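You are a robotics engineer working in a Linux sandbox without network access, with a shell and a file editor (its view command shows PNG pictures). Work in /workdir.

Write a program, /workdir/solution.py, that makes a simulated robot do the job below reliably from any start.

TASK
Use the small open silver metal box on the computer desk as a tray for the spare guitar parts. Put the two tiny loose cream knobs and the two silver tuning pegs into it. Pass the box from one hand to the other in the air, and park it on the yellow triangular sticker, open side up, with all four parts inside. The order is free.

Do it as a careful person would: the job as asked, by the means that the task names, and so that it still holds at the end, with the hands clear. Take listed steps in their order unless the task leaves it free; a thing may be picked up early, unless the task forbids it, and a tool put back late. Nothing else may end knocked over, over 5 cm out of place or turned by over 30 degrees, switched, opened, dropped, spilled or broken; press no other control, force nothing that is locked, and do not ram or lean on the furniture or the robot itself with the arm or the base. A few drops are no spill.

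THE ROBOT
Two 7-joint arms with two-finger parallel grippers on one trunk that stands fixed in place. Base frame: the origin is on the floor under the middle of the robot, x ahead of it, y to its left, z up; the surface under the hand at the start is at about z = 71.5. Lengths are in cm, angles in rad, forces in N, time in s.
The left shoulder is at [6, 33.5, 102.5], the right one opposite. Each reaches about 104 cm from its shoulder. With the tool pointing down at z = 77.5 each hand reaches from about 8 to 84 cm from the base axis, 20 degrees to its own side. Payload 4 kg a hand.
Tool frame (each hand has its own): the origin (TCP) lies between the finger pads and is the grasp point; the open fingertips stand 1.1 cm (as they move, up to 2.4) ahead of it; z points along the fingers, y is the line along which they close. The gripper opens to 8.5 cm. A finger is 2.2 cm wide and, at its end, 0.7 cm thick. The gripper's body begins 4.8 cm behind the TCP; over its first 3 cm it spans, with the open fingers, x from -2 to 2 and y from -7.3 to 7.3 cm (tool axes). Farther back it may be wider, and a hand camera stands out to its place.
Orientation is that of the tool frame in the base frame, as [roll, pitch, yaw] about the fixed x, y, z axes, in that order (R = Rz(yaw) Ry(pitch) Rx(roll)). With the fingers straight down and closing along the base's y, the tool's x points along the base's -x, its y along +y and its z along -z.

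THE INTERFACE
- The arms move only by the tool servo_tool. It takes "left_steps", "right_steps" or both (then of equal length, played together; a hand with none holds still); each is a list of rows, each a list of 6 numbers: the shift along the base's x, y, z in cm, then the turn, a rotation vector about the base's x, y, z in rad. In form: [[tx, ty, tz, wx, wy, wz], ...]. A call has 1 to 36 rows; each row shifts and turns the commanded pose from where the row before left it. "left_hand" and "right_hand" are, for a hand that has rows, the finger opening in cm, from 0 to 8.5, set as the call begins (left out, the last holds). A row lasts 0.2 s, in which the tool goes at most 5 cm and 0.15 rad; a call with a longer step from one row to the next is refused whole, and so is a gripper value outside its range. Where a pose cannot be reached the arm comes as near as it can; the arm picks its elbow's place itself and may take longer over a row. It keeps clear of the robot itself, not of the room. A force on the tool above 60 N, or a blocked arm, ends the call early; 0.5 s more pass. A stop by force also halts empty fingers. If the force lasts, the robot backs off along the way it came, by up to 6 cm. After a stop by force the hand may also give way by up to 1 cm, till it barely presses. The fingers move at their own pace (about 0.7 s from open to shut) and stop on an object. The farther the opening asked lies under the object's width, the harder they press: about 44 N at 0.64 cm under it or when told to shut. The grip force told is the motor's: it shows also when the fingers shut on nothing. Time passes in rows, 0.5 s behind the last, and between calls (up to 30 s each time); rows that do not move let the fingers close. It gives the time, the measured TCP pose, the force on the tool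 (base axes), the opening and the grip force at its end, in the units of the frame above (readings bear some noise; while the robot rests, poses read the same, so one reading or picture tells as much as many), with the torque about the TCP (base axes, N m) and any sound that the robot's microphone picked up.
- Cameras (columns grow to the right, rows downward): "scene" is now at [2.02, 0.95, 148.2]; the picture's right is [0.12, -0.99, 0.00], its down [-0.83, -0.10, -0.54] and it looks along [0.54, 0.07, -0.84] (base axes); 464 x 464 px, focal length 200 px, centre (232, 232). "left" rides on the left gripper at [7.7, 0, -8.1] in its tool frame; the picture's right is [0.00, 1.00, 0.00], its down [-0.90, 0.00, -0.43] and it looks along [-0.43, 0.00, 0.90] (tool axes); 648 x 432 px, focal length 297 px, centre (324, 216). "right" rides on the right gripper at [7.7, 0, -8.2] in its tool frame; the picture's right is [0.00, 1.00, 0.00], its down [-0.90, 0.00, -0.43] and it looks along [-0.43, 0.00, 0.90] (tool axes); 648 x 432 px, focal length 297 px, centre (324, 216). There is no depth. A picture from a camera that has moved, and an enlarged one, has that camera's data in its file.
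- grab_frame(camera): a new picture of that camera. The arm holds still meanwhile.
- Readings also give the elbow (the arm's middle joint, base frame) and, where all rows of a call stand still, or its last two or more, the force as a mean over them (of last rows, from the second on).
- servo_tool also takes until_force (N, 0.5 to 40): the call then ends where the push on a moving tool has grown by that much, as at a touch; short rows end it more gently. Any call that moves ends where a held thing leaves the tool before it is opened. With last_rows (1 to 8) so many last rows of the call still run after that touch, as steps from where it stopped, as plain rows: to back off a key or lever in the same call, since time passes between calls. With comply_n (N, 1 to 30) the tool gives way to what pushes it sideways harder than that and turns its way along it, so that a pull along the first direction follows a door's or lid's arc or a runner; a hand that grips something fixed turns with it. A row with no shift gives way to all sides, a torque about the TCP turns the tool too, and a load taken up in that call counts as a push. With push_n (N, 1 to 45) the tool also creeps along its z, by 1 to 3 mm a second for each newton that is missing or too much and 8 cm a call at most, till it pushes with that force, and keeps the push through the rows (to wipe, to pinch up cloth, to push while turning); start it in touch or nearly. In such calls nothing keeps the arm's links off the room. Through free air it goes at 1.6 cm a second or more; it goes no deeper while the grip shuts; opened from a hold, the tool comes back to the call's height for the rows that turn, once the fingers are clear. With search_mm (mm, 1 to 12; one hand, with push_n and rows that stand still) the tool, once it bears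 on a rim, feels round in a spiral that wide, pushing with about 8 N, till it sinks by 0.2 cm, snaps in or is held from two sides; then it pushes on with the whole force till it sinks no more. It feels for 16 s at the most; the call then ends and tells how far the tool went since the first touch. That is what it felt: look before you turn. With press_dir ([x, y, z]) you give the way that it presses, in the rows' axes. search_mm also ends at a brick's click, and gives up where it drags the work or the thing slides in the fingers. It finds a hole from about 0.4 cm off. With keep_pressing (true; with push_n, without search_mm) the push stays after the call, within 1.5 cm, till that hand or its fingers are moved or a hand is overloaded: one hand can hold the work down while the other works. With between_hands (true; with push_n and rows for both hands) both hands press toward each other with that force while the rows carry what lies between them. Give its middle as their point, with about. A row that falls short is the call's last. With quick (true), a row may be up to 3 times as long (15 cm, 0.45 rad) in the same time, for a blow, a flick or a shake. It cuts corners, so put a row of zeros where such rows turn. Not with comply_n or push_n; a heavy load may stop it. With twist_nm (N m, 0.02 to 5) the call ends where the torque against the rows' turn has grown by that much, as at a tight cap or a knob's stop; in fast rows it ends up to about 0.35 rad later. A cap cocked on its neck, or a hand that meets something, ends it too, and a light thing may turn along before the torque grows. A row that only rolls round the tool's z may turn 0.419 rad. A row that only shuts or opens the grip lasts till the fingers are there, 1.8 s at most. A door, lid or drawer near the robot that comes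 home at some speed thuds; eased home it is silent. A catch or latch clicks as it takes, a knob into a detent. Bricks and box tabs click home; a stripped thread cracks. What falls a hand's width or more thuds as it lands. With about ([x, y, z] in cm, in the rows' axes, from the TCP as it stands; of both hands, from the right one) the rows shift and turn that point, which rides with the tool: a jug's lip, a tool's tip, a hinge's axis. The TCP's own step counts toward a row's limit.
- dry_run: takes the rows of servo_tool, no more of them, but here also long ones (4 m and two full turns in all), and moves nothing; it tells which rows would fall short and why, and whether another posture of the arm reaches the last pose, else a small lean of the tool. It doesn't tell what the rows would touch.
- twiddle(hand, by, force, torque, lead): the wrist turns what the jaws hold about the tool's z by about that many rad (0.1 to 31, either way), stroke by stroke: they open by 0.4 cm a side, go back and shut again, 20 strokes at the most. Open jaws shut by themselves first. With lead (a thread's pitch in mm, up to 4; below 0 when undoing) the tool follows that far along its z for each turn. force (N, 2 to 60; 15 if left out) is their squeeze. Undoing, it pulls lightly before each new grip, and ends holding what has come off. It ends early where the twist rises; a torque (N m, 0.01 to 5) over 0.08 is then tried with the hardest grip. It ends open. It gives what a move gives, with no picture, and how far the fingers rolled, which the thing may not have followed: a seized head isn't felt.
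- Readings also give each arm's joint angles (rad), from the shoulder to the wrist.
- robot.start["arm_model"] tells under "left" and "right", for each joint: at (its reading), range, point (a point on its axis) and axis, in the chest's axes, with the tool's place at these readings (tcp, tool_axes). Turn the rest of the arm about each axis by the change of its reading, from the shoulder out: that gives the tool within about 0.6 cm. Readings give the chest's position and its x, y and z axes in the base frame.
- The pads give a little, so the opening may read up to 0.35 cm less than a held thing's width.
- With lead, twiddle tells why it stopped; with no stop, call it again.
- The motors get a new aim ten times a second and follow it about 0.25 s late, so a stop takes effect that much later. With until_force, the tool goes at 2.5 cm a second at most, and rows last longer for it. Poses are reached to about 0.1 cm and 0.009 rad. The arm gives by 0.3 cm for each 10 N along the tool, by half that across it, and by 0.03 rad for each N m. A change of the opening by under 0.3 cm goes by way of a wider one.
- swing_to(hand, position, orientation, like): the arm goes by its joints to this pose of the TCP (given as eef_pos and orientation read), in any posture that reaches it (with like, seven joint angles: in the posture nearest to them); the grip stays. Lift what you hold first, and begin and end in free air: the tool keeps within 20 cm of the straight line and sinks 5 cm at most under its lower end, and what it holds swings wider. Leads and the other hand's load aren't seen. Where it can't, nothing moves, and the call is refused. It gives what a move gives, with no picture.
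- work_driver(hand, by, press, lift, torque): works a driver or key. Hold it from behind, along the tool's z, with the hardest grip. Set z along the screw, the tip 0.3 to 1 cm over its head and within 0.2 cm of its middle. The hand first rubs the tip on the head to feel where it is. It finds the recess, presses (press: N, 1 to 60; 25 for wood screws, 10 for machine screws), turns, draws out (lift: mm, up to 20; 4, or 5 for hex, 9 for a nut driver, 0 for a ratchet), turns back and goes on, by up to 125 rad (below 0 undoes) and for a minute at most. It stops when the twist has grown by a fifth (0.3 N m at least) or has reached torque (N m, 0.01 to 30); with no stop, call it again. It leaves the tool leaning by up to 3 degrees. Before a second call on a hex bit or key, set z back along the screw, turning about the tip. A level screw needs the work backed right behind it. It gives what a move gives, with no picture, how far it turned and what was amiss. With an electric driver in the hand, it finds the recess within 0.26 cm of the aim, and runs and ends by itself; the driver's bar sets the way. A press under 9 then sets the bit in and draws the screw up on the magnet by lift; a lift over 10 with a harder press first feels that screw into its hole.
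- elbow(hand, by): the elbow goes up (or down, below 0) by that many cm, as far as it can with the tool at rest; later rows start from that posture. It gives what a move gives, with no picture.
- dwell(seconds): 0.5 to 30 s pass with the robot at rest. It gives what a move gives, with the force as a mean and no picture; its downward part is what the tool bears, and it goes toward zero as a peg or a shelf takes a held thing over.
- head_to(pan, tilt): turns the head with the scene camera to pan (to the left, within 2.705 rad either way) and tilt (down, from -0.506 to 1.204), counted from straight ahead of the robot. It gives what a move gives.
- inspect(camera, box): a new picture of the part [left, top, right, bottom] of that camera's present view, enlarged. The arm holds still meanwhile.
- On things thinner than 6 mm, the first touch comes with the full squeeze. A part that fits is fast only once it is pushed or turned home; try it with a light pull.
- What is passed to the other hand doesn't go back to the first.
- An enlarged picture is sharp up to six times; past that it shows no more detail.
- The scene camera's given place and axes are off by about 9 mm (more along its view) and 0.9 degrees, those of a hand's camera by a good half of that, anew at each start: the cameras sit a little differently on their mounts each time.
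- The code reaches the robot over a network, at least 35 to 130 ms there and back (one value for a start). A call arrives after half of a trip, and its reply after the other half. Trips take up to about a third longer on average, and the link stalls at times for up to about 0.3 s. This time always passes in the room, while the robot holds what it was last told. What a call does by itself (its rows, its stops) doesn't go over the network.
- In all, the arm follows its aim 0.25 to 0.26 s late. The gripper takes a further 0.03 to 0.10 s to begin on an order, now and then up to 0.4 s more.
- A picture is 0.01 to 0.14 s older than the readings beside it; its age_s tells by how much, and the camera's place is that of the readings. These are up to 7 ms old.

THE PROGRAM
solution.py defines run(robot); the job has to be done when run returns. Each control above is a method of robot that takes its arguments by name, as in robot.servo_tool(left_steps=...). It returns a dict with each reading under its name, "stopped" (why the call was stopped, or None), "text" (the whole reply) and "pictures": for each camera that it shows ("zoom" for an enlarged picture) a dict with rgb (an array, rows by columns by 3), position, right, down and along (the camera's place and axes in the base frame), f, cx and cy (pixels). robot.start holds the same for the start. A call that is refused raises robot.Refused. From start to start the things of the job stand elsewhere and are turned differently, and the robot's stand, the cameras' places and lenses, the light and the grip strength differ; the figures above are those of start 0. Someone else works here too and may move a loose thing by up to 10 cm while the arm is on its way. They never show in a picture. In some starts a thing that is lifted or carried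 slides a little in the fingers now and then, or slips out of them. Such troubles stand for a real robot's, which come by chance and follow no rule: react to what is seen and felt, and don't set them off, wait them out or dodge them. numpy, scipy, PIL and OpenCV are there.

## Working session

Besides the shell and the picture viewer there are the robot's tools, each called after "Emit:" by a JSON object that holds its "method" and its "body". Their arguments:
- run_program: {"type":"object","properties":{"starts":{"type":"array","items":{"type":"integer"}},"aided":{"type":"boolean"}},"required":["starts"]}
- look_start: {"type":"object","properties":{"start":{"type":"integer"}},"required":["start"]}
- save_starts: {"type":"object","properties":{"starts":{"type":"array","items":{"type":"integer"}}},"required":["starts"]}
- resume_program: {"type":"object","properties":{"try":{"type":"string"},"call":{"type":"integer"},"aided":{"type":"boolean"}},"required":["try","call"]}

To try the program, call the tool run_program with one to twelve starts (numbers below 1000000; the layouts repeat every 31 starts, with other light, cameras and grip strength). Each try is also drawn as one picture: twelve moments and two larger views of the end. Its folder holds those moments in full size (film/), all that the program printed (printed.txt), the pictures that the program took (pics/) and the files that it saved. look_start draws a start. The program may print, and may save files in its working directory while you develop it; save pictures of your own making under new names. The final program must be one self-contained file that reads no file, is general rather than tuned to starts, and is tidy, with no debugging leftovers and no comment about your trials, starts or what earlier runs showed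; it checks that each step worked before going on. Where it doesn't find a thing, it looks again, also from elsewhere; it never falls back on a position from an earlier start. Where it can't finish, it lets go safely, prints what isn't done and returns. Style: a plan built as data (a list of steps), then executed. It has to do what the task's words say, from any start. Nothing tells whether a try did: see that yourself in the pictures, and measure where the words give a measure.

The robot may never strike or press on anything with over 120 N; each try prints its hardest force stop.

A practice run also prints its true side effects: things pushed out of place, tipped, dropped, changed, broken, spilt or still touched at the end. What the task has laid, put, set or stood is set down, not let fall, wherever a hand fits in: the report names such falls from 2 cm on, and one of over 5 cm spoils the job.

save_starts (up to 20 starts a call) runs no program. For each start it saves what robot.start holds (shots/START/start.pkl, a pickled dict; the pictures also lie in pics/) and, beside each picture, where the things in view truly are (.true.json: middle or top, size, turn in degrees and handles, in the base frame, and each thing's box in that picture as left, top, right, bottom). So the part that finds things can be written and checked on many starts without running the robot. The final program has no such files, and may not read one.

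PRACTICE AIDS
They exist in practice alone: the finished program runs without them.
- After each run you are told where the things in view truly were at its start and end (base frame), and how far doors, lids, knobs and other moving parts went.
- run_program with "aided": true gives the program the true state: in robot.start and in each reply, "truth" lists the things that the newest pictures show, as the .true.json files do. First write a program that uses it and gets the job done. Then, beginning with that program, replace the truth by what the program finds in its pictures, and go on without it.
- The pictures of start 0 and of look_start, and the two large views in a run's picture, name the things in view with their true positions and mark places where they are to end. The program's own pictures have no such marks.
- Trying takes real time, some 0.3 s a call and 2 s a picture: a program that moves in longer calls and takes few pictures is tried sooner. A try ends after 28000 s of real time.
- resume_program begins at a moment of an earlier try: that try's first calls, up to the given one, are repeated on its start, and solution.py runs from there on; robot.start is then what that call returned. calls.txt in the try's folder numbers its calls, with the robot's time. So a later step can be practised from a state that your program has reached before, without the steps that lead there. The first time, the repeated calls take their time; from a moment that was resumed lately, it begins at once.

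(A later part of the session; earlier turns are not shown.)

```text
truly, at the start (base frame, cm): spare guitar knob middle [65.3, -34.4, 82.3], turned -90.0 degrees; open pedal shell middle [41.4, 3.3, 73.3], turned 150.0 degrees; spare guitar knob middle [64.8, -36.1, 82.3], turned -90.0 degrees; spare tuning peg middle [41.9, 26.7, 73.0], turned -107.0 degrees; spare tuning peg middle [44.0, -14.1, 73.0], turned 125.0 degrees; triangle sticker middle [50.1, 33.2, 71.5], turned -90.0 degrees; wireless microphone middle [43.2, -0.4, 91.1], turned -90.0 degrees; space key middle [56.4, 14.5, 73.5], slid to -0.0 (shut 0.0, open 0.3); letter v key middle [58.1, 16.6, 73.7], slid to -0.0 (shut 0.0, open 0.3); letter b key middle [58.2, 14.8, 73.7], slid to -0.0 (shut 0.0, open 0.3); letter c key middle [58.0, 18.4, 73.7], slid to -0.0 (shut 0.0, open 0.3); letter n key middle [58.2, 13.0, 73.7], slid to -0.0 (shut 0.0, open 0.3); alt key middle [56.1, 21.3, 73.6], slid to -0.0 (shut 0.0, open 0.3); letter x key middle [57.9, 20.2, 73.7], slid to -0.0 (shut 0.0, open 0.3); letter g key middle [59.9, 15.8, 73.8], slid to -0.0 (shut 0.0, open 0.3); letter f key middle [59.9, 17.6, 73.8], slid to -0.0 (shut 0.0, open 0.3)
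truly, at the end (base frame, cm): spare guitar knob middle [51.3, 36.0, 72.9], turned 28.0 degrees; open pedal shell middle [48.7, 33.0, 73.4], turned -43.0 degrees; spare guitar knob middle [49.5, 35.3, 72.9], turned -2.0 degrees; spare tuning peg middle [46.5, 30.7, 73.5], turned 169.0 degrees; spare tuning peg middle [48.9, 34.2, 72.8], turned 148.0 degrees; triangle sticker middle [50.1, 33.2, 71.5], turned -90.0 degrees; mug middle [53.0, 60.0, 80.7], turned -90.0 degrees; control key middle [55.9, 25.9, 73.6], slid to -0.0 (shut 0.0, open 0.3); function key middle [56.0, 23.6, 73.6], slid to -0.0 (shut 0.0, open 0.3); shift key middle [57.8, 25.0, 73.7], slid to -0.0 (shut 0.0, open 0.3); caps lock key middle [59.6, 25.5, 73.8], slid to -0.0 (shut 0.0, open 0.3); alt key middle [56.1, 21.3, 73.6], slid to -0.0 (shut 0.0, open 0.3); letter z key middle [57.9, 22.1, 73.7], slid to -0.0 (shut 0.0, open 0.3); tab key middle [61.4, 25.8, 74.0], slid to -0.0 (shut 0.0, open 0.3); letter a key middle [59.7, 23.0, 73.8], slid to -0.0 (shut 0.0, open 0.3); letter x key middle [57.9, 20.2, 73.7], slid to -0.0 (shut 0.0, open 0.3)
truly, parts that move: space key slides from 0 (shut) to 3 (open) mm: -0 at the start, -0 to -0 on the way, -0 at the end; letter v key slides from 0 (shut) to 3 (open) mm: -0 at the start, -0 to -0 on the way, -0 at the end; letter b key slides from 0 (shut) to 3 (open) mm: -0 at the start, -0 to -0 on the way, -0 at the end; letter c key slides from 0 (shut) to 3 (open) mm: -0 at the start, -0 to -0 on the way, -0 at the end; letter n key slides from 0 (shut) to 3 (open) mm: -0 at the start, -0 to -0 on the way, -0 at the end; alt key slides from 0 (shut) to 3 (open) mm: -0 at the start, -0 to -0 on the way, -0 at the end; letter x key slides from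 0 (shut) to 3 (open) mm: -0 at the start, -0 to -0 on the way, -0 at the end; letter g key slides from 0 (shut) to 3 (open) mm: -0 at the start, -0 to -0 on the way, -0 at the end
the box stands on the sticker with all four parts in it
cpu 126 sim 418.0

start 38: the program ran to its end; ended at 1345 s after 542 calls; force stops 0; side effects: none; picture: runs/009_start38/film.png
truly, at the start (base frame, cm): spare guitar knob middle [70.3, -34.4, 82.3], turned -90.0 degrees; open pedal shell middle [46.3, 1.9, 73.3], turned 98.0 degrees; spare guitar knob middle [69.8, -36.0, 82.3], turned -90.0 degrees; spare tuning peg middle [44.3, 18.7, 73.0], turned 14.0 degrees; spare tuning peg middle [45.2, -6.8, 73.0], turned 153.0 degrees; triangle sticker middle [55.1, 33.2, 71.5], turned -90.0 degrees; wireless microphone middle [48.2, -0.4, 91.1], turned -90.0 degrees; alt key middle [61.1, 21.3, 73.6], slid to -0.0 (shut 0.0, open 0.3); function key middle [61.0, 23.6, 73.6], slid to -0.0 (shut 0.0, open 0.3); control key middle [60.9, 25.9, 73.6], slid to -0.0 (shut 0.0, open 0.3); letter z key middle [62.9, 22.1, 73.7], slid to -0.0 (shut 0.0, open 0.3); letter x key middle [62.9, 20.3, 73.7], slid to -0.0 (shut 0.0, open 0.3); shift key middle [62.8, 25.0, 73.7], slid to -0.0 (shut 0.0, open 0.3); letter c key middle [63.0, 18.4, 73.7], slid to -0.0 (shut 0.0, open 0.3); space key middle [61.3, 14.5, 73.5], slid to -0.0 (shut 0.0, open 0.3); letter v key middle [63.1, 16.6, 73.7], slid to -0.0 (shut 0.0, open 0.3)
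truly, at the end (base frame, cm): open pedal shell middle [53.9, 33.2, 73.4], turned 144.0 degrees; spare guitar knob middle [55.8, 36.0, 72.9], turned 7.0 degrees; spare tuning peg middle [52.3, 30.5, 73.5], turned 161.0 degrees; spare tuning peg middle [53.5, 32.5, 73.5], turned 147.0 degrees; triangle sticker middle [55.1, 33.2, 71.5], turned -90.0 degrees; mug middle [58.0, 60.0, 80.7], turned -90.0 degrees; control key middle [60.9, 25.9, 73.6], slid to -0.0 (shut 0.0, open 0.3); function key middle [61.0, 23.6, 73.6], slid to -0.0 (shut 0.0, open 0.3); shift key middle [62.8, 25.0, 73.7], slid to -0.0 (shut 0.0, open 0.3); caps lock key middle [64.6, 25.5, 73.8], slid to -0.0 (shut 0.0, open 0.3); alt key middle [61.1, 21.3, 73.6], slid to -0.0 (shut 0.0, open 0.3); letter z key middle [62.9, 22.1, 73.7], slid to -0.0 (shut 0.0, open 0.3); tab key middle [66.4, 25.8, 74.0], slid to -0.0 (shut 0.0, open 0.3); letter a key middle [64.7, 23.0, 73.8], slid to -0.0 (shut 0.0, open 0.3); letter x key middle [62.9, 20.3, 73.7], slid to -0.0 (shut 0.0, open 0.3); backtick key middle [68.2, 26.4, 74.1], slid to -0.0 (shut 0.0, open 0.3)
truly, parts that move: alt key slides from 0 (shut) to 3 (open) mm: -0 at the start, -0 to -0 on the way, -0 at the end; function key slides from 0 (shut) to 3 (open) mm: -0 at the start, -0 to -0 on the way, -0 at the end; control key slides from 0 (shut) to 3 (open) mm: -0 at the start, -0 to -0 on the way, -0 at the end; letter z key slides from 0 (shut) to 3 (open) mm: -0 at the start, -0 to -0 on the way, -0 at the end; letter x key slides from 0 (shut) to 3 (open) mm: -0 at the start, -0 to -0 on the way, -0 at the end; shift key slides from 0 (shut) to 3 (open) mm: -0 at the start, -0 to -0 on the way, -0 at the end; letter c key slides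 from 0 (shut) to 3 (open) mm: -0 at the start, -0 to -0 on the way, -0 at the end; space key slides from 0 (shut) to 3 (open) mm: -0 at the start, -0 to -0 on the way, -0 at the end
trouble in 'put the first knob into the box': the right hand shut to 0.00 cm at the knob
trouble in 'put the second knob into the box': no way to take the knob
trouble in 'put the second knob into the box': no way to take the knob
trouble in 'put the second knob into the box': no way to take the knob
trouble in 'put the second knob into the box': no way to take the knob
trouble in 'put the second knob into the box': no way to take the knob
trouble in 'put the second knob into the box': no way to take the knob
trouble in 'put the second knob into the box': the left hand shut to 0.00 cm at the knob
trouble in 'put the second knob into the box': the knob does not stay in place
trouble in 'look the result over': a peg lies beside the box
trouble in 'put the second peg into the box': no way to take the peg
trouble in 'put the second peg into the box': no way to take the peg
trouble in 'put the second peg into the box': the peg is no longer where it was seen
trouble in 'put the second peg into the box': the left hand shut to 0.02 cm at the peg
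trouble in 'put the second peg into the box': the left hand shut to 0.01 cm at the peg
trouble in 'put the second peg into the box': the left hand shut to 0.00 cm at the peg
trouble in 'put the second peg into the box': the left hand shut to 0.00 cm at the peg
not done: put the second knob into the box
not done: put the second peg into the box
cpu 454 sim 1345.1

start 39: the program ran to its end; ended at 552 s after 233 calls; force stops 0; side effects: none; picture: runs/009_start39/film.png
truly, at the start (base frame, cm): spare guitar knob middle [65.3, -29.4, 82.3], turned -90.0 degrees; open pedal shell middle [40.2, 3.6, 73.3], turned 8.0 degrees; spare tuning peg middle [42.9, 17.6, 73.0], turned -88.0 degrees; spare tuning peg middle [44.9, -13.3, 73.0], turned 38.0 degrees; triangle sticker middle [50.1, 38.2, 71.5], turned -90.0 degrees; wireless microphone middle [43.2, 4.6, 91.1], turned -90.0 degrees; microphone boom middle [44.1, -18.3, 95.0], turned to -0.0 degrees (shut 0.0, open 40.0); second alt key middle [56.6, 12.7, 73.5], slid to -0.0 (shut 0.0, open 0.3); space key middle [56.4, 19.5, 73.5], slid to -0.0 (shut 0.0, open 0.3); system key middle [56.7, 10.4, 73.5], slid to -0.0 (shut 0.0, open 0.3); letter m key middle [58.3, 16.1, 73.7], slid to -0.0 (shut 0.0, open 0.3); comma key middle [58.4, 14.3, 73.7], slid to -0.0 (shut 0.0, open 0.3); letter n key middle [58.2, 18.0, 73.7], slid to -0.0 (shut 0.0, open 0.3); period key middle [58.4, 12.5, 73.7], slid to -0.0 (shut 0.0, open 0.3); menu key middle [56.8, 8.1, 73.5], slid to -0.0 (shut 0.0, open 0.3); letter b key middle [58.2, 19.8, 73.7], slid to -0.0 (shut 0.0, open 0.3)
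truly, at the end (base frame, cm): spare guitar knob middle [50.6, 41.2, 72.9], turned 42.0 degrees; open pedal shell middle [48.8, 38.0, 73.4], turned 149.0 degrees; spare guitar knob middle [49.7, 39.6, 72.9], turned 9.0 degrees; spare tuning peg middle [48.0, 37.4, 73.5], turned -12.0 degrees; spare tuning peg middle [47.1, 35.1, 73.5], turned 162.0 degrees; triangle sticker middle [50.1, 38.2, 71.5], turned -90.0 degrees; control key middle [55.9, 30.9, 73.6], slid to -0.0 (shut 0.0, open 0.3); mug middle [53.0, 65.0, 80.7], turned -90.0 degrees; function key middle [56.0, 28.6, 73.6], slid to -0.0 (shut 0.0, open 0.3); shift key middle [57.8, 30.0, 73.7], slid to -0.0 (shut 0.0, open 0.3); caps lock key middle [59.6, 30.5, 73.8], slid to -0.0 (shut 0.0, open 0.3); alt key middle [56.1, 26.3, 73.6], slid to -0.0 (shut 0.0, open 0.3); letter z key middle [57.9, 27.1, 73.7], slid to -0.0 (shut 0.0, open 0.3); tab key middle [61.4, 30.8, 74.0], slid to -0.0 (shut 0.0, open 0.3); letter a key middle [59.7, 28.0, 73.8], slid to -0.0 (shut 0.0, open 0.3); letter x key middle [57.9, 25.2, 73.7], slid to -0.0 (shut 0.0, open 0.3)
truly, parts that move: microphone boom turns from 0 (shut) to 40 (open) degrees: -0 at the start, -0 to -0 on the way, -0 at the end; second alt key slides from 0 (shut) to 3 (open) mm: -0 at the start, -0 to -0 on the way, -0 at the end; space key slides from 0 (shut) to 3 (open) mm: -0 at the start, -0 to -0 on the way, -0 at the end; system key slides from 0 (shut) to 3 (open) mm: -0 at the start, -0 to -0 on the way, -0 at the end; letter m key slides from 0 (shut) to 3 (open) mm: -0 at the start, -0 to -0 on the way, -0 at the end; comma key slides from 0 (shut) to 3 (open) mm: -0 at the start, -0 to -0 on the way, -0 at the end; letter n key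 slides from 0 (shut) to 3 (open) mm: -0 at the start, -0 to -0 on the way, -0 at the end; period key slides from 0 (shut) to 3 (open) mm: -0 at the start, -0 to -0 on the way, -0 at the end
trouble in 'put the first peg into the box': the peg slipped out of the left hand
trouble in 'put the first peg into the box': the left arm did not arrive (stopped (left hand): the held thing left the tool; the commanded pose is now the measured one)
trouble in 'put the second peg into the box': the peg slipped out of the left hand
trouble in 'put the second peg into the box': the left hand fell short of its aim (stopped in row 1 (left hand): the held thing left the tool; the commanded pose is now the measured one)
the box stands on the sticker with all four parts in it
cpu 168 sim 548.3

start 40: the program ran to its end; ended at 452 s after 202 calls; force stops 0; side effects: none; picture: runs/009_start40/film.png
truly, at the start (base frame, cm): open pedal shell middle [43.7, 20.3, 73.3], turned 41.0 degrees; spare tuning peg middle [39.6, 9.6, 73.0], turned -136.0 degrees; spare tuning peg middle [42.8, -4.2, 73.0], turned -113.0 degrees; triangle sticker middle [40.4, 37.9, 71.5], turned -104.0 degrees; microphone boom middle [44.1, -18.3, 95.0], turned to -0.0 degrees (shut 0.0, open 40.0); wireless microphone middle [43.2, 4.6, 91.1], turned -90.0 degrees; guitar pick middle [59.7, -18.0, 80.1], turned 10.0 degrees; square monitor screen middle [71.4, -27.3, 100.8], turned to -0.1 degrees (shut -2.0, open 15.0); guitar pick middle [62.1, -15.1, 80.1], turned -70.0 degrees; alt key middle [56.1, 26.3, 73.6], slid to -0.0 (shut 0.0, open 0.3); function key middle [56.0, 28.6, 73.6], slid to -0.0 (shut 0.0, open 0.3); control key middle [55.9, 30.9, 73.6], slid to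 -0.0 (shut 0.0, open 0.3); letter z key middle [57.9, 27.1, 73.7], slid to -0.0 (shut 0.0, open 0.3); letter x key middle [57.9, 25.2, 73.7], slid to -0.0 (shut 0.0, open 0.3); shift key middle [57.8, 30.0, 73.7], slid to -0.0 (shut 0.0, open 0.3); pen cap middle [63.7, -26.8, 80.4], turned -36.0 degrees
truly, at the end (base frame, cm): spare guitar knob middle [40.8, 41.1, 72.9], turned 43.0 degrees; open pedal shell middle [39.2, 37.9, 73.4], turned -25.0 degrees; spare guitar knob middle [40.1, 39.6, 72.9], turned 16.0 degrees; spare tuning peg middle [38.7, 35.3, 73.5], turned 150.0 degrees; spare tuning peg middle [39.5, 37.7, 73.5], turned -30.0 degrees; triangle sticker middle [40.4, 37.9, 71.5], turned -104.0 degrees; mug middle [53.0, 65.0, 80.7], turned -90.0 degrees; control key middle [55.9, 30.9, 73.6], slid to -0.0 (shut 0.0, open 0.3); function key middle [56.0, 28.6, 73.6], slid to -0.0 (shut 0.0, open 0.3); string packet middle [42.0, 74.0, 76.3], turned -73.0 degrees; shift key middle [57.8, 30.0, 73.7], slid to -0.0 (shut 0.0, open 0.3); alt key middle [56.1, 26.3, 73.6], slid to -0.0 (shut 0.0, open 0.3); microphone boom middle [44.1, -18.3, 95.0], turned to -0.0 degrees (shut 0.0, open 40.0); caps lock key middle [59.6, 30.5, 73.8], slid to -0.0 (shut 0.0, open 0.3); letter z key middle [57.9, 27.1, 73.7], slid to -0.0 (shut 0.0, open 0.3); letter x key middle [57.9, 25.2, 73.7], slid to -0.0 (shut 0.0, open 0.3)
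truly, parts that move: microphone boom turns from 0 (shut) to 40 (open) degrees: -0 at the start, -0 to -0 on the way, -0 at the end; square monitor screen turns from -2 (shut) to 15 (open) degrees: -0.1 at the start, -0.1 to -0.1 on the way, -0.1 at the end; alt key slides from 0 (shut) to 3 (open) mm: -0 at the start, -0 to -0 on the way, -0 at the end; function key slides from 0 (shut) to 3 (open) mm: -0 at the start, -0 to -0 on the way, -0 at the end; control key slides from 0 (shut) to 3 (open) mm: -0 at the start, -0 to -0 on the way, -0 at the end; letter z key slides from 0 (shut) to 3 (open) mm: -0 at the start, -0 to -0 on the way, -0 at the end; letter x key slides from 0 (shut) to 3 (open) mm: -0 at the start, -0 to -0 on the way, -0 at the end; shift key slides from 0 (shut) to 3 (open) mm: -0 at the start, -0 to -0 on the way, -0 at the end
the box stands on the sticker with all four parts in it
cpu 156 sim 447.4

start 42: the program ran to its end; ended at 494 s after 225 calls; force stops 0; side effects: none; picture: runs/009_start42/film.png
truly, at the start (base frame, cm): spare guitar knob middle [65.3, -34.4, 82.3], turned -90.0 degrees; open pedal shell middle [42.6, 9.5, 73.3], turned 104.0 degrees; spare guitar knob middle [64.8, -36.1, 82.3], turned -90.0 degrees; spare tuning peg middle [47.8, 22.4, 73.0], turned 17.0 degrees; spare tuning peg middle [40.0, -1.2, 73.0], turned -24.0 degrees; triangle sticker middle [43.8, 34.8, 71.5], turned -88.0 degrees; microphone boom middle [44.1, -23.3, 95.0], turned to -0.0 degrees (shut 0.0, open 40.0); wireless microphone middle [43.2, -0.4, 91.1], turned -90.0 degrees; alt key middle [56.1, 21.3, 73.6], slid to -0.0 (shut 0.0, open 0.3); function key middle [56.0, 23.6, 73.6], slid to -0.0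 (shut 0.0, open 0.3); letter x key middle [57.9, 20.2, 73.7], slid to -0.0 (shut 0.0, open 0.3); letter z key middle [57.9, 22.1, 73.7], slid to -0.0 (shut 0.0, open 0.3); letter c key middle [58.0, 18.4, 73.7], slid to -0.0 (shut 0.0, open 0.3); control key middle [55.9, 25.9, 73.6], slid to -0.0 (shut 0.0, open 0.3); letter v key middle [58.1, 16.6, 73.7], slid to -0.0 (shut 0.0, open 0.3); space key middle [56.4, 14.5, 73.5], slid to -0.0 (shut 0.0, open 0.3)
truly, at the end (base frame, cm): spare guitar knob middle [44.8, 39.0, 72.9], turned 41.0 degrees; open pedal shell middle [43.0, 35.4, 73.4], turned -28.0 degrees; spare guitar knob middle [43.9, 37.1, 72.9], turned 14.0 degrees; spare tuning peg middle [41.8, 32.4, 73.5], turned 163.0 degrees; spare tuning peg middle [42.7, 34.7, 73.5], turned -9.0 degrees; triangle sticker middle [43.8, 34.8, 71.5], turned -88.0 degrees; mug middle [53.0, 60.0, 80.7], turned -90.0 degrees; string packet middle [42.0, 69.0, 76.3], turned -73.0 degrees; control key middle [55.9, 25.9, 73.6], slid to -0.0 (shut 0.0, open 0.3); microphone boom middle [44.1, -23.3, 95.0], turned to -0.0 degrees (shut 0.0, open 40.0); function key middle [56.0, 23.6, 73.6], slid to -0.0 (shut 0.0, open 0.3); shift key middle [57.8, 25.0, 73.7], slid to -0.0 (shut 0.0, open 0.3); alt key middle [56.1, 21.3, 73.6], slid to -0.0 (shut 0.0, open 0.3); caps lock key middle [59.6, 25.5, 73.8], slid to -0.0 (shut 0.0, open 0.3); letter z key middle [57.9, 22.1, 73.7], slid to -0.0 (shut 0.0, open 0.3); tab key middle [61.4, 25.8, 74.0], slid to -0.0 (shut 0.0, open 0.3)
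truly, parts that move: microphone boom turns from 0 (shut) to 40 (open) degrees: -0 at the start, -0 to -0 on the way, -0 at the end; alt key slides from 0 (shut) to 3 (open) mm: -0 at the start, -0 to -0 on the way, -0 at the end; function key slides from 0 (shut) to 3 (open) mm: -0 at the start, -0 to -0 on the way, -0 at the end; letter x key slides from 0 (shut) to 3 (open) mm: -0 at the start, -0 to -0 on the way, -0 at the end; letter z key slides from 0 (shut) to 3 (open) mm: -0 at the start, -0 to -0 on the way, -0 at the end; letter c key slides from 0 (shut) to 3 (open) mm: -0 at the start, -0 to -0 on the way, -0 at the end; control key slides from 0 (shut) to 3 (open) mm: -0 at the start, -0 to -0 on the way, -0 at the end; letter v key slides from 0 (shut) to 3 (open) mm: -0 at the start, -0 to -0 on the way, -0 at the end
trouble in 'put the second peg into the box': the peg was stopped above the box's floor
the box stands on the sticker with all four parts in it
cpu 170 sim 490.2

start 43: the program ran to its end; ended at 499 s after 218 calls; force stops 0; side effects: none; picture: runs/009_start43/film.png
truly, at the start (base frame, cm): open pedal shell middle [44.3, 7.0, 73.3], turned 164.0 degrees; spare tuning peg middle [51.4, 21.7, 73.0], turned -65.0 degrees; spare tuning peg middle [45.7, -12.4, 73.0], turned 37.0 degrees; triangle sticker middle [44.4, 34.5, 71.5], turned 84.0 degrees; wireless microphone middle [48.2, -0.4, 91.1], turned -90.0 degrees; microphone stand middle [48.0, -39.7, 88.7], turned -90.0 degrees; alt key middle [61.1, 21.3, 73.6], slid to -0.0 (shut 0.0, open 0.3); function key middle [61.0, 23.6, 73.6], slid to -0.0 (shut 0.0, open 0.3); control key middle [60.9, 25.9, 73.6], slid to -0.0 (shut 0.0, open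 0.3); space key middle [61.4, 14.5, 73.5], slid to -0.0 (shut 0.0, open 0.3); letter x key middle [62.9, 20.2, 73.7], slid to -0.0 (shut 0.0, open 0.3); letter z key middle [62.9, 22.1, 73.7], slid to -0.0 (shut 0.0, open 0.3); letter c key middle [63.0, 18.4, 73.7], slid to -0.0 (shut 0.0, open 0.3); letter v key middle [63.1, 16.6, 73.7], slid to -0.0 (shut 0.0, open 0.3); shift key middle [62.8, 25.0, 73.7], slid to -0.0 (shut 0.0, open 0.3); letter b key middle [63.2, 14.8, 73.7], slid to -0.0 (shut 0.0, open 0.3)
truly, at the end (base frame, cm): spare guitar knob middle [47.8, 38.0, 72.9], turned 35.0 degrees; open pedal shell middle [45.6, 34.7, 73.4], turned 149.0 degrees; spare guitar knob middle [46.5, 36.1, 72.9], turned 11.0 degrees; spare tuning peg middle [45.2, 33.9, 73.5], turned -18.0 degrees; spare tuning peg middle [44.3, 31.9, 73.5], turned 175.0 degrees; triangle sticker middle [44.4, 34.5, 71.5], turned 84.0 degrees; mug middle [58.0, 60.0, 80.7], turned -90.0 degrees; string packet middle [47.0, 69.0, 76.3], turned -73.0 degrees; control key middle [60.9, 25.9, 73.6], slid to -0.0 (shut 0.0, open 0.3); function key middle [61.0, 23.6, 73.6], slid to -0.0 (shut 0.0, open 0.3); shift key middle [62.8, 25.0, 73.7], slid to -0.0 (shut 0.0, open 0.3); microphone boom middle [49.1, -23.3, 95.0], turned to -0.0 degrees (shut 0.0, open 40.0); alt key middle [61.1, 21.3, 73.6], slid to -0.0 (shut 0.0, open 0.3); caps lock key middle [64.6, 25.5, 73.8], slid to -0.0 (shut 0.0, open 0.3); letter z key middle [62.9, 22.1, 73.7], slid to -0.0 (shut 0.0, open 0.3); letter a key middle [64.7, 23.0, 73.8], slid to -0.0 (shut 0.0, open 0.3)
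truly, parts that move: alt key slides from 0 (shut) to 3 (open) mm: -0 at the start, -0 to -0 on the way, -0 at the end; function key slides from 0 (shut) to 3 (open) mm: -0 at the start, -0 to -0 on the way, -0 at the end; control key slides from 0 (shut) to 3 (open) mm: -0 at the start, -0 to -0 on the way, -0 at the end; space key slides from 0 (shut) to 3 (open) mm: -0 at the start, -0 to -0 on the way, -0 at the end; letter x key slides from 0 (shut) to 3 (open) mm: -0 at the start, -0 to -0 on the way, -0 at the end; letter z key slides from 0 (shut) to 3 (open) mm: -0 at the start, -0 to -0 on the way, -0 at the end; letter c key slides from 0 (shut) to 3 (open) mm: -0 at the start, -0 to -0 on the way, -0 at the end; letter v key slides from 0 (shut) to 3 (open) mm: -0 at the start, -0 to -0 on the way, -0 at the end
trouble in 'pass the box from the right hand to the left': the box is no longer where it was seen
trouble in 'put the first peg into the box': the peg slipped out of the left hand
trouble in 'put the first peg into the box': the left arm did not arrive (stopped (left hand): the held thing left the tool; the commanded pose is now the measured one)
the box stands on the sticker with all four parts in it
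cpu 142 sim 493.5

start 44: the program ran to its end; ended at 485 s after 203 calls; force stops 0; side effects: none; picture: runs/009_start44/film.png
truly, at the start (base frame, cm): spare guitar knob middle [70.3, -34.4, 82.3], turned -90.0 degrees; open pedal shell middle [45.2, 7.9, 73.3], turned 175.0 degrees; spare guitar knob middle [69.8, -36.1, 82.3], turned -90.0 degrees; spare tuning peg middle [47.3, 23.7, 73.0], turned -91.0 degrees; spare tuning peg middle [42.2, -25.7, 73.0], turned 80.0 degrees; triangle sticker middle [44.9, 35.1, 71.5], turned 175.0 degrees; wireless microphone middle [48.2, -0.4, 91.1], turned -90.0 degrees; alt key middle [61.1, 21.3, 73.6], slid to -0.0 (shut 0.0, open 0.3); function key middle [61.0, 23.6, 73.6], slid to -0.0 (shut 0.0, open 0.3); control key middle [60.9, 25.9, 73.6], slid to -0.0 (shut 0.0, open 0.3); letter x key middle [62.9, 20.2, 73.7], slid to -0.0 (shut 0.0, open 0.3); letter z key middle [62.9, 22.1, 73.7], slid to -0.0 (shut 0.0, open 0.3); space key middle [61.4, 14.5, 73.5], slid to -0.0 (shut 0.0, open 0.3); letter c key middle [63.0, 18.4, 73.7], slid to -0.0 (shut 0.0, open 0.3); shift key middle [62.8, 25.0, 73.7], slid to -0.0 (shut 0.0, open 0.3); letter v key middle [63.1, 16.6, 73.7], slid to -0.0 (shut 0.0, open 0.3)
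truly, at the end (base frame, cm): spare guitar knob middle [47.4, 40.3, 72.9], turned 40.0 degrees; open pedal shell middle [45.3, 36.5, 73.4], turned 150.0 degrees; spare guitar knob middle [46.2, 38.4, 72.9], turned 11.0 degrees; spare tuning peg middle [43.8, 33.0, 73.5], turned -42.0 degrees; spare tuning peg middle [44.9, 35.1, 73.5], turned -29.0 degrees; triangle sticker middle [44.9, 35.1, 71.5], turned 175.0 degrees; mug middle [58.0, 60.0, 80.7], turned -90.0 degrees; string packet middle [47.0, 69.0, 76.3], turned -73.0 degrees; control key middle [60.9, 25.9, 73.6], slid to -0.0 (shut 0.0, open 0.3); function key middle [61.0, 23.6, 73.6], slid to -0.0 (shut 0.0, open 0.3); microphone boom middle [49.1, -23.3, 95.0], turned to -0.0 degrees (shut 0.0, open 40.0); shift key middle [62.8, 25.0, 73.7], slid to -0.0 (shut 0.0, open 0.3); alt key middle [61.1, 21.3, 73.6], slid to -0.0 (shut 0.0, open 0.3); caps lock key middle [64.6, 25.5, 73.8], slid to -0.0 (shut 0.0, open 0.3); letter z key middle [62.9, 22.1, 73.7], slid to -0.0 (shut 0.0, open 0.3); letter a key middle [64.7, 23.0, 73.8], slid to -0.0 (shut 0.0, open 0.3)
truly, parts that move: alt key slides from 0 (shut) to 3 (open) mm: -0 at the start, -0 to -0 on the way, -0 at the end; function key slides from 0 (shut) to 3 (open) mm: -0 at the start, -0 to -0 on the way, -0 at the end; control key slides from 0 (shut) to 3 (open) mm: -0 at the start, -0 to -0 on the way, -0 at the end; letter x key slides from 0 (shut) to 3 (open) mm: -0 at the start, -0 to -0 on the way, -0 at the end; letter z key slides from 0 (shut) to 3 (open) mm: -0 at the start, -0 to -0 on the way, -0 at the end; space key slides from 0 (shut) to 3 (open) mm: -0 at the start, -0 to -0 on the way, -0 at the end; letter c key slides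 from 0 (shut) to 3 (open) mm: -0 at the start, -0 to -0 on the way, -0 at the end; shift key slides from 0 (shut) to 3 (open) mm: -0 at the start, -0 to -0 on the way, -0 at the end
trouble in 'pass the box from the right hand to the left': the right hand shut to 0.00 cm at the box
the box stands on the sticker with all four parts in it
cpu 127 sim 485.1

start 45: the program ran to its end; ended at 524 s after 216 calls; force stops 0; side effects: none; picture: runs/009_start45/film.png
truly, at the start (base frame, cm): spare guitar knob middle [70.3, -34.4, 82.3], turned -90.0 degrees; open pedal shell middle [46.0, -1.2, 73.3], turned -2.0 degrees; spare guitar knob middle [69.8, -36.1, 82.3], turned -90.0 degrees; spare tuning peg middle [49.8, 22.8, 73.0], turned -111.0 degrees; spare tuning peg middle [48.9, -20.5, 73.0], turned -101.0 degrees; triangle sticker middle [55.1, 33.2, 71.5], turned -90.0 degrees; wireless microphone middle [48.2, -0.4, 91.1], turned -90.0 degrees; space key middle [61.4, 14.5, 73.5], slid to -0.0 (shut 0.0, open 0.3); alt key middle [61.1, 21.3, 73.6], slid to -0.0 (shut 0.0, open 0.3); letter b key middle [63.2, 14.8, 73.7], slid to -0.0 (shut 0.0, open 0.3); letter v key middle [63.1, 16.6, 73.7], slid to -0.0 (shut 0.0, open 0.3); second alt key middle [61.6, 7.7, 73.5], slid to -0.0 (shut 0.0, open 0.3); function key middle [61.0, 23.6, 73.6], slid to -0.0 (shut 0.0, open 0.3); letter n key middle [63.2, 13.0, 73.7], slid to -0.0 (shut 0.0, open 0.3); letter c key middle [63.0, 18.4, 73.7], slid to -0.0 (shut 0.0, open 0.3); letter m key middle [63.3, 11.1, 73.7], slid to -0.0 (shut 0.0, open 0.3)
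truly, at the end (base frame, cm): spare guitar knob middle [56.0, 36.5, 72.9], turned 33.0 degrees; open pedal shell middle [53.8, 33.3, 73.4], turned 145.0 degrees; spare guitar knob middle [55.0, 35.1, 72.9], turned 8.0 degrees; spare tuning peg middle [52.1, 30.9, 73.5], turned 176.0 degrees; spare tuning peg middle [53.9, 33.1, 73.5], turned -36.0 degrees; triangle sticker middle [55.1, 33.2, 71.5], turned -90.0 degrees; mug middle [58.0, 60.0, 80.7], turned -90.0 degrees; control key middle [60.9, 25.9, 73.6], slid to -0.0 (shut 0.0, open 0.3); function key middle [61.0, 23.6, 73.6], slid to -0.0 (shut 0.0, open 0.3); shift key middle [62.8, 25.0, 73.7], slid to -0.0 (shut 0.0, open 0.3); caps lock key middle [64.6, 25.5, 73.8], slid to -0.0 (shut 0.0, open 0.3); alt key middle [61.1, 21.3, 73.6], slid to -0.0 (shut 0.0, open 0.3); letter z key middle [62.9, 22.1, 73.7], slid to -0.0 (shut 0.0, open 0.3); tab key middle [66.4, 25.8, 74.0], slid to -0.0 (shut 0.0, open 0.3); letter a key middle [64.7, 23.0, 73.8], slid to -0.0 (shut 0.0, open 0.3); letter x key middle [62.9, 20.2, 73.7], slid to -0.0 (shut 0.0, open 0.3)
truly, parts that move: space key slides from 0 (shut) to 3 (open) mm: -0 at the start, -0 to -0 on the way, -0 at the end; alt key slides from 0 (shut) to 3 (open) mm: -0 at the start, -0 to -0 on the way, -0 at the end; letter b key slides from 0 (shut) to 3 (open) mm: -0 at the start, -0 to -0 on the way, -0 at the end; letter v key slides from 0 (shut) to 3 (open) mm: -0 at the start, -0 to -0 on the way, -0 at the end; second alt key slides from 0 (shut) to 3 (open) mm: -0 at the start, -0 to -0 on the way, -0 at the end; function key slides from 0 (shut) to 3 (open) mm: -0 at the start, -0 to -0 on the way, -0 at the end; letter n key slides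 from 0 (shut) to 3 (open) mm: -0 at the start, -0 to -0 on the way, -0 at the end; letter c key slides from 0 (shut) to 3 (open) mm: -0 at the start, -0 to -0 on the way, -0 at the end
trouble in 'put the second peg into the box': the left hand shut to 0.02 cm at the peg
the box stands on the sticker with all four parts in it
cpu 143 sim 523.4

start 51: the program ran to its end; ended at 1680 s after 808 calls; force stops 0; side effects: none; picture: runs/009_start51/film.png
truly, at the start (base frame, cm): spare guitar knob middle [65.3, -29.4, 82.3], turned -90.0 degrees; open pedal shell middle [43.4, -0.2, 73.3], turned -39.0 degrees; spare guitar knob middle [64.8, -31.1, 82.3], turned -90.0 degrees; spare tuning peg middle [47.6, 27.7, 73.0], turned 23.0 degrees; spare tuning peg middle [46.3, -10.4, 73.0], turned 32.0 degrees; triangle sticker middle [43.3, 37.0, 71.5], turned 169.0 degrees; microphone boom middle [44.1, -18.3, 95.0], turned to -0.0 degrees (shut 0.0, open 40.0); wireless microphone middle [43.2, 4.6, 91.1], turned -90.0 degrees; square monitor screen middle [71.4, -27.3, 100.8], turned to -0.1 degrees (shut -2.0, open 15.0); headphones middle [75.2, -22.2, 108.7], turned -126.0 degrees; square monitor power button middle [61.4, -38.4, 87.1], slid to -0.0 (shut 0.0, open 0.2); space key middle [56.4, 19.5, 73.5], slid to -0.0 (shut 0.0, open 0.3); letter n key middle [58.2, 18.0, 73.7], slid to -0.0 (shut 0.0, open 0.3); letter b key middle [58.2, 19.8, 73.7], slid to -0.0 (shut 0.0, open 0.3); letter m key middle [58.3, 16.1, 73.7], slid to -0.0 (shut 0.0, open 0.3); letter v key middle [58.1, 21.6, 73.7], slid to -0.0 (shut 0.0, open 0.3)
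truly, at the end (base frame, cm): spare guitar knob middle [66.0, -2.3, 74.2], turned -30.0 degrees; open pedal shell middle [44.0, 38.7, 73.4], turned 152.0 degrees; spare guitar knob middle [45.8, 41.8, 72.9], turned 13.0 degrees; spare tuning peg middle [42.8, 35.9, 73.5], turned 157.0 degrees; spare tuning peg middle [43.2, 37.8, 73.5], turned 159.0 degrees; triangle sticker middle [43.3, 37.0, 71.5], turned 169.0 degrees; mug middle [53.0, 65.0, 80.7], turned -90.0 degrees; control key middle [55.9, 30.9, 73.6], slid to -0.0 (shut 0.0, open 0.3); function key middle [56.0, 28.6, 73.6], slid to -0.0 (shut 0.0, open 0.3); shift key middle [57.8, 30.0, 73.7], slid to -0.0 (shut 0.0, open 0.3); string packet middle [42.0, 74.0, 76.3], turned -73.0 degrees; alt key middle [56.1, 26.3, 73.6], slid to -0.0 (shut 0.0, open 0.3); caps lock key middle [59.6, 30.5, 73.8], slid to -0.0 (shut 0.0, open 0.3); letter z key middle [57.9, 27.1, 73.7], slid to -0.0 (shut 0.0, open 0.3); letter a key middle [59.7, 28.0, 73.8], slid to -0.0 (shut 0.0, open 0.3); tab key middle [61.4, 30.8, 74.0], slid to -0.0 (shut 0.0, open 0.3)
truly, parts that move: microphone boom turns from 0 (shut) to 40 (open) degrees: -0 at the start, -0 to -0 on the way, -0 at the end; square monitor screen turns from -2 (shut) to 15 (open) degrees: -0.1 at the start, -0.1 to -0.1 on the way, -0.1 at the end; square monitor power button slides from 0 (shut) to 2 (open) mm: -0 at the start, -0 to -0 on the way, -0 at the end; space key slides from 0 (shut) to 3 (open) mm: -0 at the start, -0 to -0 on the way, -0 at the end; letter n key slides from 0 (shut) to 3 (open) mm: -0 at the start, -0 to -0 on the way, -0 at the end; letter b key slides from 0 (shut) to 3 (open) mm: -0 at the start, -0 to -0 on the way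, -0 at the end; letter m key slides from 0 (shut) to 3 (open) mm: -0 at the start, -0 to -0 on the way, -0 at the end; letter v key slides from 0 (shut) to 3 (open) mm: -0 at the start, -0 to -0 on the way, -0 at the end
trouble in 'put the first knob into the box': the knob slipped out of the right hand
trouble in 'put the second knob into the box': the knob is no longer where it was seen
trouble in 'put the second knob into the box': the knob was not found
trouble in 'put the second knob into the box': the knob is no longer where it was seen
trouble in 'put the second knob into the box': the knob was not found
trouble in 'put the second knob into the box': the knob is no longer where it was seen
trouble in 'put the second knob into the box': the knob was not found
trouble in 'put the second knob into the box': the left hand shut to 0.03 cm at the knob
trouble in 'put the second knob into the box': the knob was not found
not done: put the second knob into the box
cpu 404 sim 1678.1
```

```bash
cd /workdir/runs/009_start38 && grep -v '^    #' trace.txt | cut -c1-230 | head -70
```

```text
  pick_out #28 [1.05] box [  6.43 -38.2    0.  ] err[0.05 0.   0.  ] yaw-0 lean0/0 4s
  pick_out #35 [0.45, 1.13] knob [ 30.05 -76.12   9.9 ] err[ 0.04 -0.09  0.  ] lean0/0 1s
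  pick_out #35 [0.45, 1.16] knob [ 30.56 -74.4    9.9 ] err[0.06 0.02 0.  ] lean0/0 1s
  pick_out #35 [0.24, 0.39, 0.57] peg [  4.36 -21.32   0.  ] err[0.04 0.09 0.  ] yaw-0 lean0/0 8s
  pick_out #35 [0.24, 0.39, 0.11, 0.31, 0.09] peg [  5.27 -46.89   0.  ] err[-0.04  0.02  0.  ] yaw-1 lean0/0 9s
  survey #35 [1.05, 0.45, 1.13, 0.45, 1.16, 0.24, 0.39, 0.57, 0.24, 0.39, 0.11, 0.31, 0.09] desk [40.06 40.13 71.5 ] yaw-0.2 true (40.0, 40.0) sticker [13.91 -6.79  0.1 ] {'left': array([ 0.06, -0.18,  0.74, -0.  ,  0.  ,  0.01]),
  check #39 [1.22, 1.08] box True [  6.43 -38.23   0.  ] err[ 0.06 -0.02  0.  ] yaw-1 lean0/0 1s
  check_box_in #51 [1.19] box moved[-0.18  0.   -0.07] err[ 0.04 -0.07  0.02] yaw-0 lean1/0 0s
  check_box_in #57 [0.99] box moved[0.17 0.   0.02] err[ 0.09  0.16 -0.04] yaw0 lean1/0 0s
  check #70 [1.23, 1.22] box True [13.92 -6.91  0.1 ] err[ 0.05 -0.04  0.  ] yaw0 lean0/0 0s
  check #75 [1.11, 1.14] knob True [ 30.55 -74.42   9.9 ] err[0.05 0.   0.  ] lean0/0 0s
trouble in 'put the first knob into the box': the right hand shut to 0.00 cm at the knob
  check #84 [1.38, 1.19] knob True [ 30.04 -76.12   9.9 ] err[ 0.03 -0.1   0.  ] lean0/0 0s
  check #102 [1.32, 1.25] box True [13.92 -6.9   0.1 ] err[ 0.06 -0.02  0.  ] yaw1 lean0/0 0s
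  check_stowed #107 [0.46] knob seen=True [3.59 0.04 0.4 ] err[0.21 0.13 0.  ] lean0/0 0s
  check #108 [1.36, 1.27] box True [13.94 -6.88  0.1 ] err[ 0.08 -0.    0.  ] yaw1 lean0/0 1s
  pick_out #118 [0.37, 1.07] knob [ 38.08 -70.53   9.9 ] err[-0.01 -0.04  0.  ] lean0/0 2s
trouble in 'put the second knob into the box': no way to take the knob
  pick_out #124 [1.03, 0.44] knob [ 38.02 -70.52   9.9 ] err[-0.07 -0.03  0.  ] lean0/0 2s
trouble in 'put the second knob into the box': no way to take the knob
  pick_out #130 [1.01, 0.45] knob [ 38.06 -70.52   9.9 ] err[-0.03 -0.03  0.  ] lean0/0 2s
trouble in 'put the second knob into the box': no way to take the knob
  pick_out #136 [0.97, 0.49] knob [ 38.02 -70.5    9.9 ] err[-0.07 -0.    0.  ] lean0/0 2s
trouble in 'put the second knob into the box': no way to take the knob
  pick_out #142 [0.97, 0.45] knob NONE [array([ 38., -71.,  10.]), array([ 43., -58.,   9.])] 2s
  pick_out #148 [1.05, 0.45] knob [ 38.07 -70.54   9.9 ] err[-0.02 -0.04  0.  ] lean0/0 2s
trouble in 'put the second knob into the box': no way to take the knob
  pick_out #154 [1.01, 0.45] knob NONE [array([ 38., -71.,  10.]), array([ 43., -57.,   9.])] 2s
  pick_out #160 [1.03, 0.4] knob NONE [array([ 38., -71.,  10.]), array([ 39., -59.,   8.])] 2s
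  pick_out #169 [0.47, 1.18, 0.52, 0.36, 0.51] knob [ 38.07 -70.55   9.9 ] err[-0.02 -0.05  0.  ] lean0/0 4s
trouble in 'put the second knob into the box': no way to take the knob
  pick_out #175 [1.03, 0.45] knob NONE [array([ 38., -71.,  10.]), array([ 43., -57.,   9.])] 2s
  pick_out #181 [1.01, 0.4] knob NONE [array([ 38., -71.,  10.]), array([ 39., -59.,   8.])] 2s
  pick_out #190 [0.47, 1.16, 0.53, 0.38, 0.52] knob NONE [array([ 24., -62.,   8.]), array([ 38., -71.,  10.]), array([ 24., -78.,   9.]), array([ 22., -94.,   9.]), array([ 27., -61.,   9.])] 4s
  pick_out #209 [0.39, 0.32, 0.22, 0.38, 0.25] knob NONE [array([38., -1.,  1.]), array([31., -7.,  1.]), array([7., 0., 1.]), array([34., -2.,  1.]), array([35., -6.,  1.])] 3s
  pick_out #218 [0.42, 0.17, 0.22, 0.11, 0.29] knob NONE [array([ 24., -62.,   9.]), array([31., -5.,  1.]), array([41., -7.,  1.]), array([39., -5.,  2.]), array([37., -2.,  1.])] 2s
  pick_out #229 [0.33, 0.21, 0.36, 0.28, 0.2] knob NONE [array([ 19., -46.,   4.]), array([  6., -54.,   1.]), array([ 26., -52.,   4.]), array([ 24., -49.,   4.]), array([ 19., -49.,   4.])] 3s
  pick_out #233 [0.48, 0.37, 0.35, 0.31, 0.36] knob NONE [array([31., -4.,  1.]), array([ 23., -11.,   4.]), array([ 23., -14.,   4.]), array([ 24., -11.,   4.]), array([24.,  0.,  1.])] 2s
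  pick_out #240 [0.0, 0.0, 0.29, 0.28, 0.0] knob NONE [array([ 42., -90.,   8.]), array([ 40., -89.,   8.]), array([31., -6.,  1.]), array([30.,  0.,  1.]), array([ 39., -88.,   8.])] 1s
  pick_out #247 [0.24, 0.81, 0.18, 0.18, 0.17] knob [ 28.51 -22.77   3.79] err[ 12.73 -19.59  -2.85] lean99/1 3s
  check #251 [0.42, 0.43] knob True [ 28.42 -21.58   3.79] err[ 12.83 -18.42   2.25] lean99/0 0s
  check #253 [0.44, 0.45] knob True [ 28.27 -20.35   3.79] err[ 12.47 -17.21   2.25] lean99/0 0s
  check #255 [0.47, 0.47] knob True [ 28.4  -19.6    3.79] err[ 12.52 -16.46   2.25] lean99/0 0s
  check #257 [0.52, 0.4] knob True [ 28.46 -19.8    3.79] err[ 12.77 -16.65   2.25] lean99/0 0s
trouble in 'put the second knob into the box': the left hand shut to 0.00 cm at the knob
  pick_out #275 [0.28, 0.45, 0.29, 0.29, 0.42] knob NONE [array([ 32., -10.,   1.]), array([ 35., -10.,   1.]), array([ 17., -16.,   4.]), array([ 17., -23.,   4.]), array([ 23., -15.,   4.])] 4s
  pick_out #291 [1.02, 0.42] knob NONE [array([ 38., -71.,  10.]), array([ 40., -58.,   8.])] 2s
  pick_out #301 [0.22, 0.0, 0.0, 0.0, 0.38] knob NONE [array([ 12., -87.,   2.]), array([ 37., -83.,  10.]), array([ 36., -81.,  10.]), array([ 39., -84.,  10.]), array([39., -9.,  0.])] 1s
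  pick_out #310 [0.81, 0.22, 0.2, 0.16, 0.25] knob [ 28.51 -22.78   3.79] err[ 12.77 -19.59  -2.85] lean99/1 3s
  check #314 [0.46, 0.45] knob True [ 28.36 -21.2    3.79] err[ 12.7  -18.04   2.25] lean99/0 0s
  check #316 [0.48, 0.43] knob True [ 28.3  -19.35   3.79] err[ 12.4  -16.2    2.25] lean99/0 0s
  check #318 [0.51, 0.51] knob True [ 26.95 -20.04   3.79] err[ 11.04 -16.89   2.25] lean99/0 0s
  check #320 [0.58, 0.44] knob True [ 26.88 -20.67   3.79] err[ 11.05 -17.52   2.25] lean99/0 0s
trouble in 'put the second knob into the box': the knob does not stay in place
  check #324 [0.78, 0.57] peg True [  4.37 -21.32   0.  ] err[0.05 0.09 0.  ] yaw-1 lean0/0 1s
  check #332 [1.12, 1.22] box True [13.91 -6.94  0.1 ] err[ 0.04 -0.06  0.  ] yaw1 lean0/0 1s
  check_stowed #337 [0.51] peg seen=True [-3.24 -0.06  0.4 ] err[-0.19 -0.04  0.01] yaw-3 lean0/0 0s
  check #338 [1.1, 1.2] box True [13.9  -6.94  0.1 ] err[ 0.03 -0.06  0.  ] yaw0 lean0/0 1s
  check #343 [0.61, 0.44] peg True [  5.29 -46.87   0.  ] err[-0.02  0.04  0.  ] yaw-1 lean0/0 1s
  check #358 [0.95, 1.15] box True [13.9  -6.92  0.1 ] err[ 0.03 -0.04  0.  ] yaw1 lean0/0 1s
  check_stowed #363 [0.19] peg seen=False [-0.88 -0.04  0.57] err[-0.18 -0.11  0.16] yaw4 lean5/0 0s
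  check #364 [1.0, 1.12] box True [13.9  -6.93  0.1 ] err[ 0.03 -0.05  0.  ] yaw1 lean0/0 1s
  check #371 [0.96, 1.1] box True [13.9  -6.92  0.1 ] err[ 0.04 -0.04  0.  ] yaw1 lean0/0 1s
  pick_out #374 [0.23, 0.17, 0.35] peg [11.76 -2.25  1.38] err[-3.07  5.29 -1.2 ] yaw-55 lean113/0 9s
trouble in 'look the result over': a peg lies beside the box
trouble in 'put the second peg into the box': no way to take the peg
  pick_out #381 [0.16, 0.35, 0.16] peg NONE [array([ 1., -1.,  1.]), array([12., -3.,  1.]), array([5., 1., 1.])] 8s
  pick_out #390 [0.46, 0.37, 0.29, 0.0, 0.28] peg [ 13.32 -85.01   2.68] err[  7.33 -39.39   0.6 ] yaw-176 lean113/0 7s
trouble in 'put the second peg into the box': no way to take the peg
  pick_out #398 [0.22] peg NONE [array([ 22., -80.,   9.])] 3s
```

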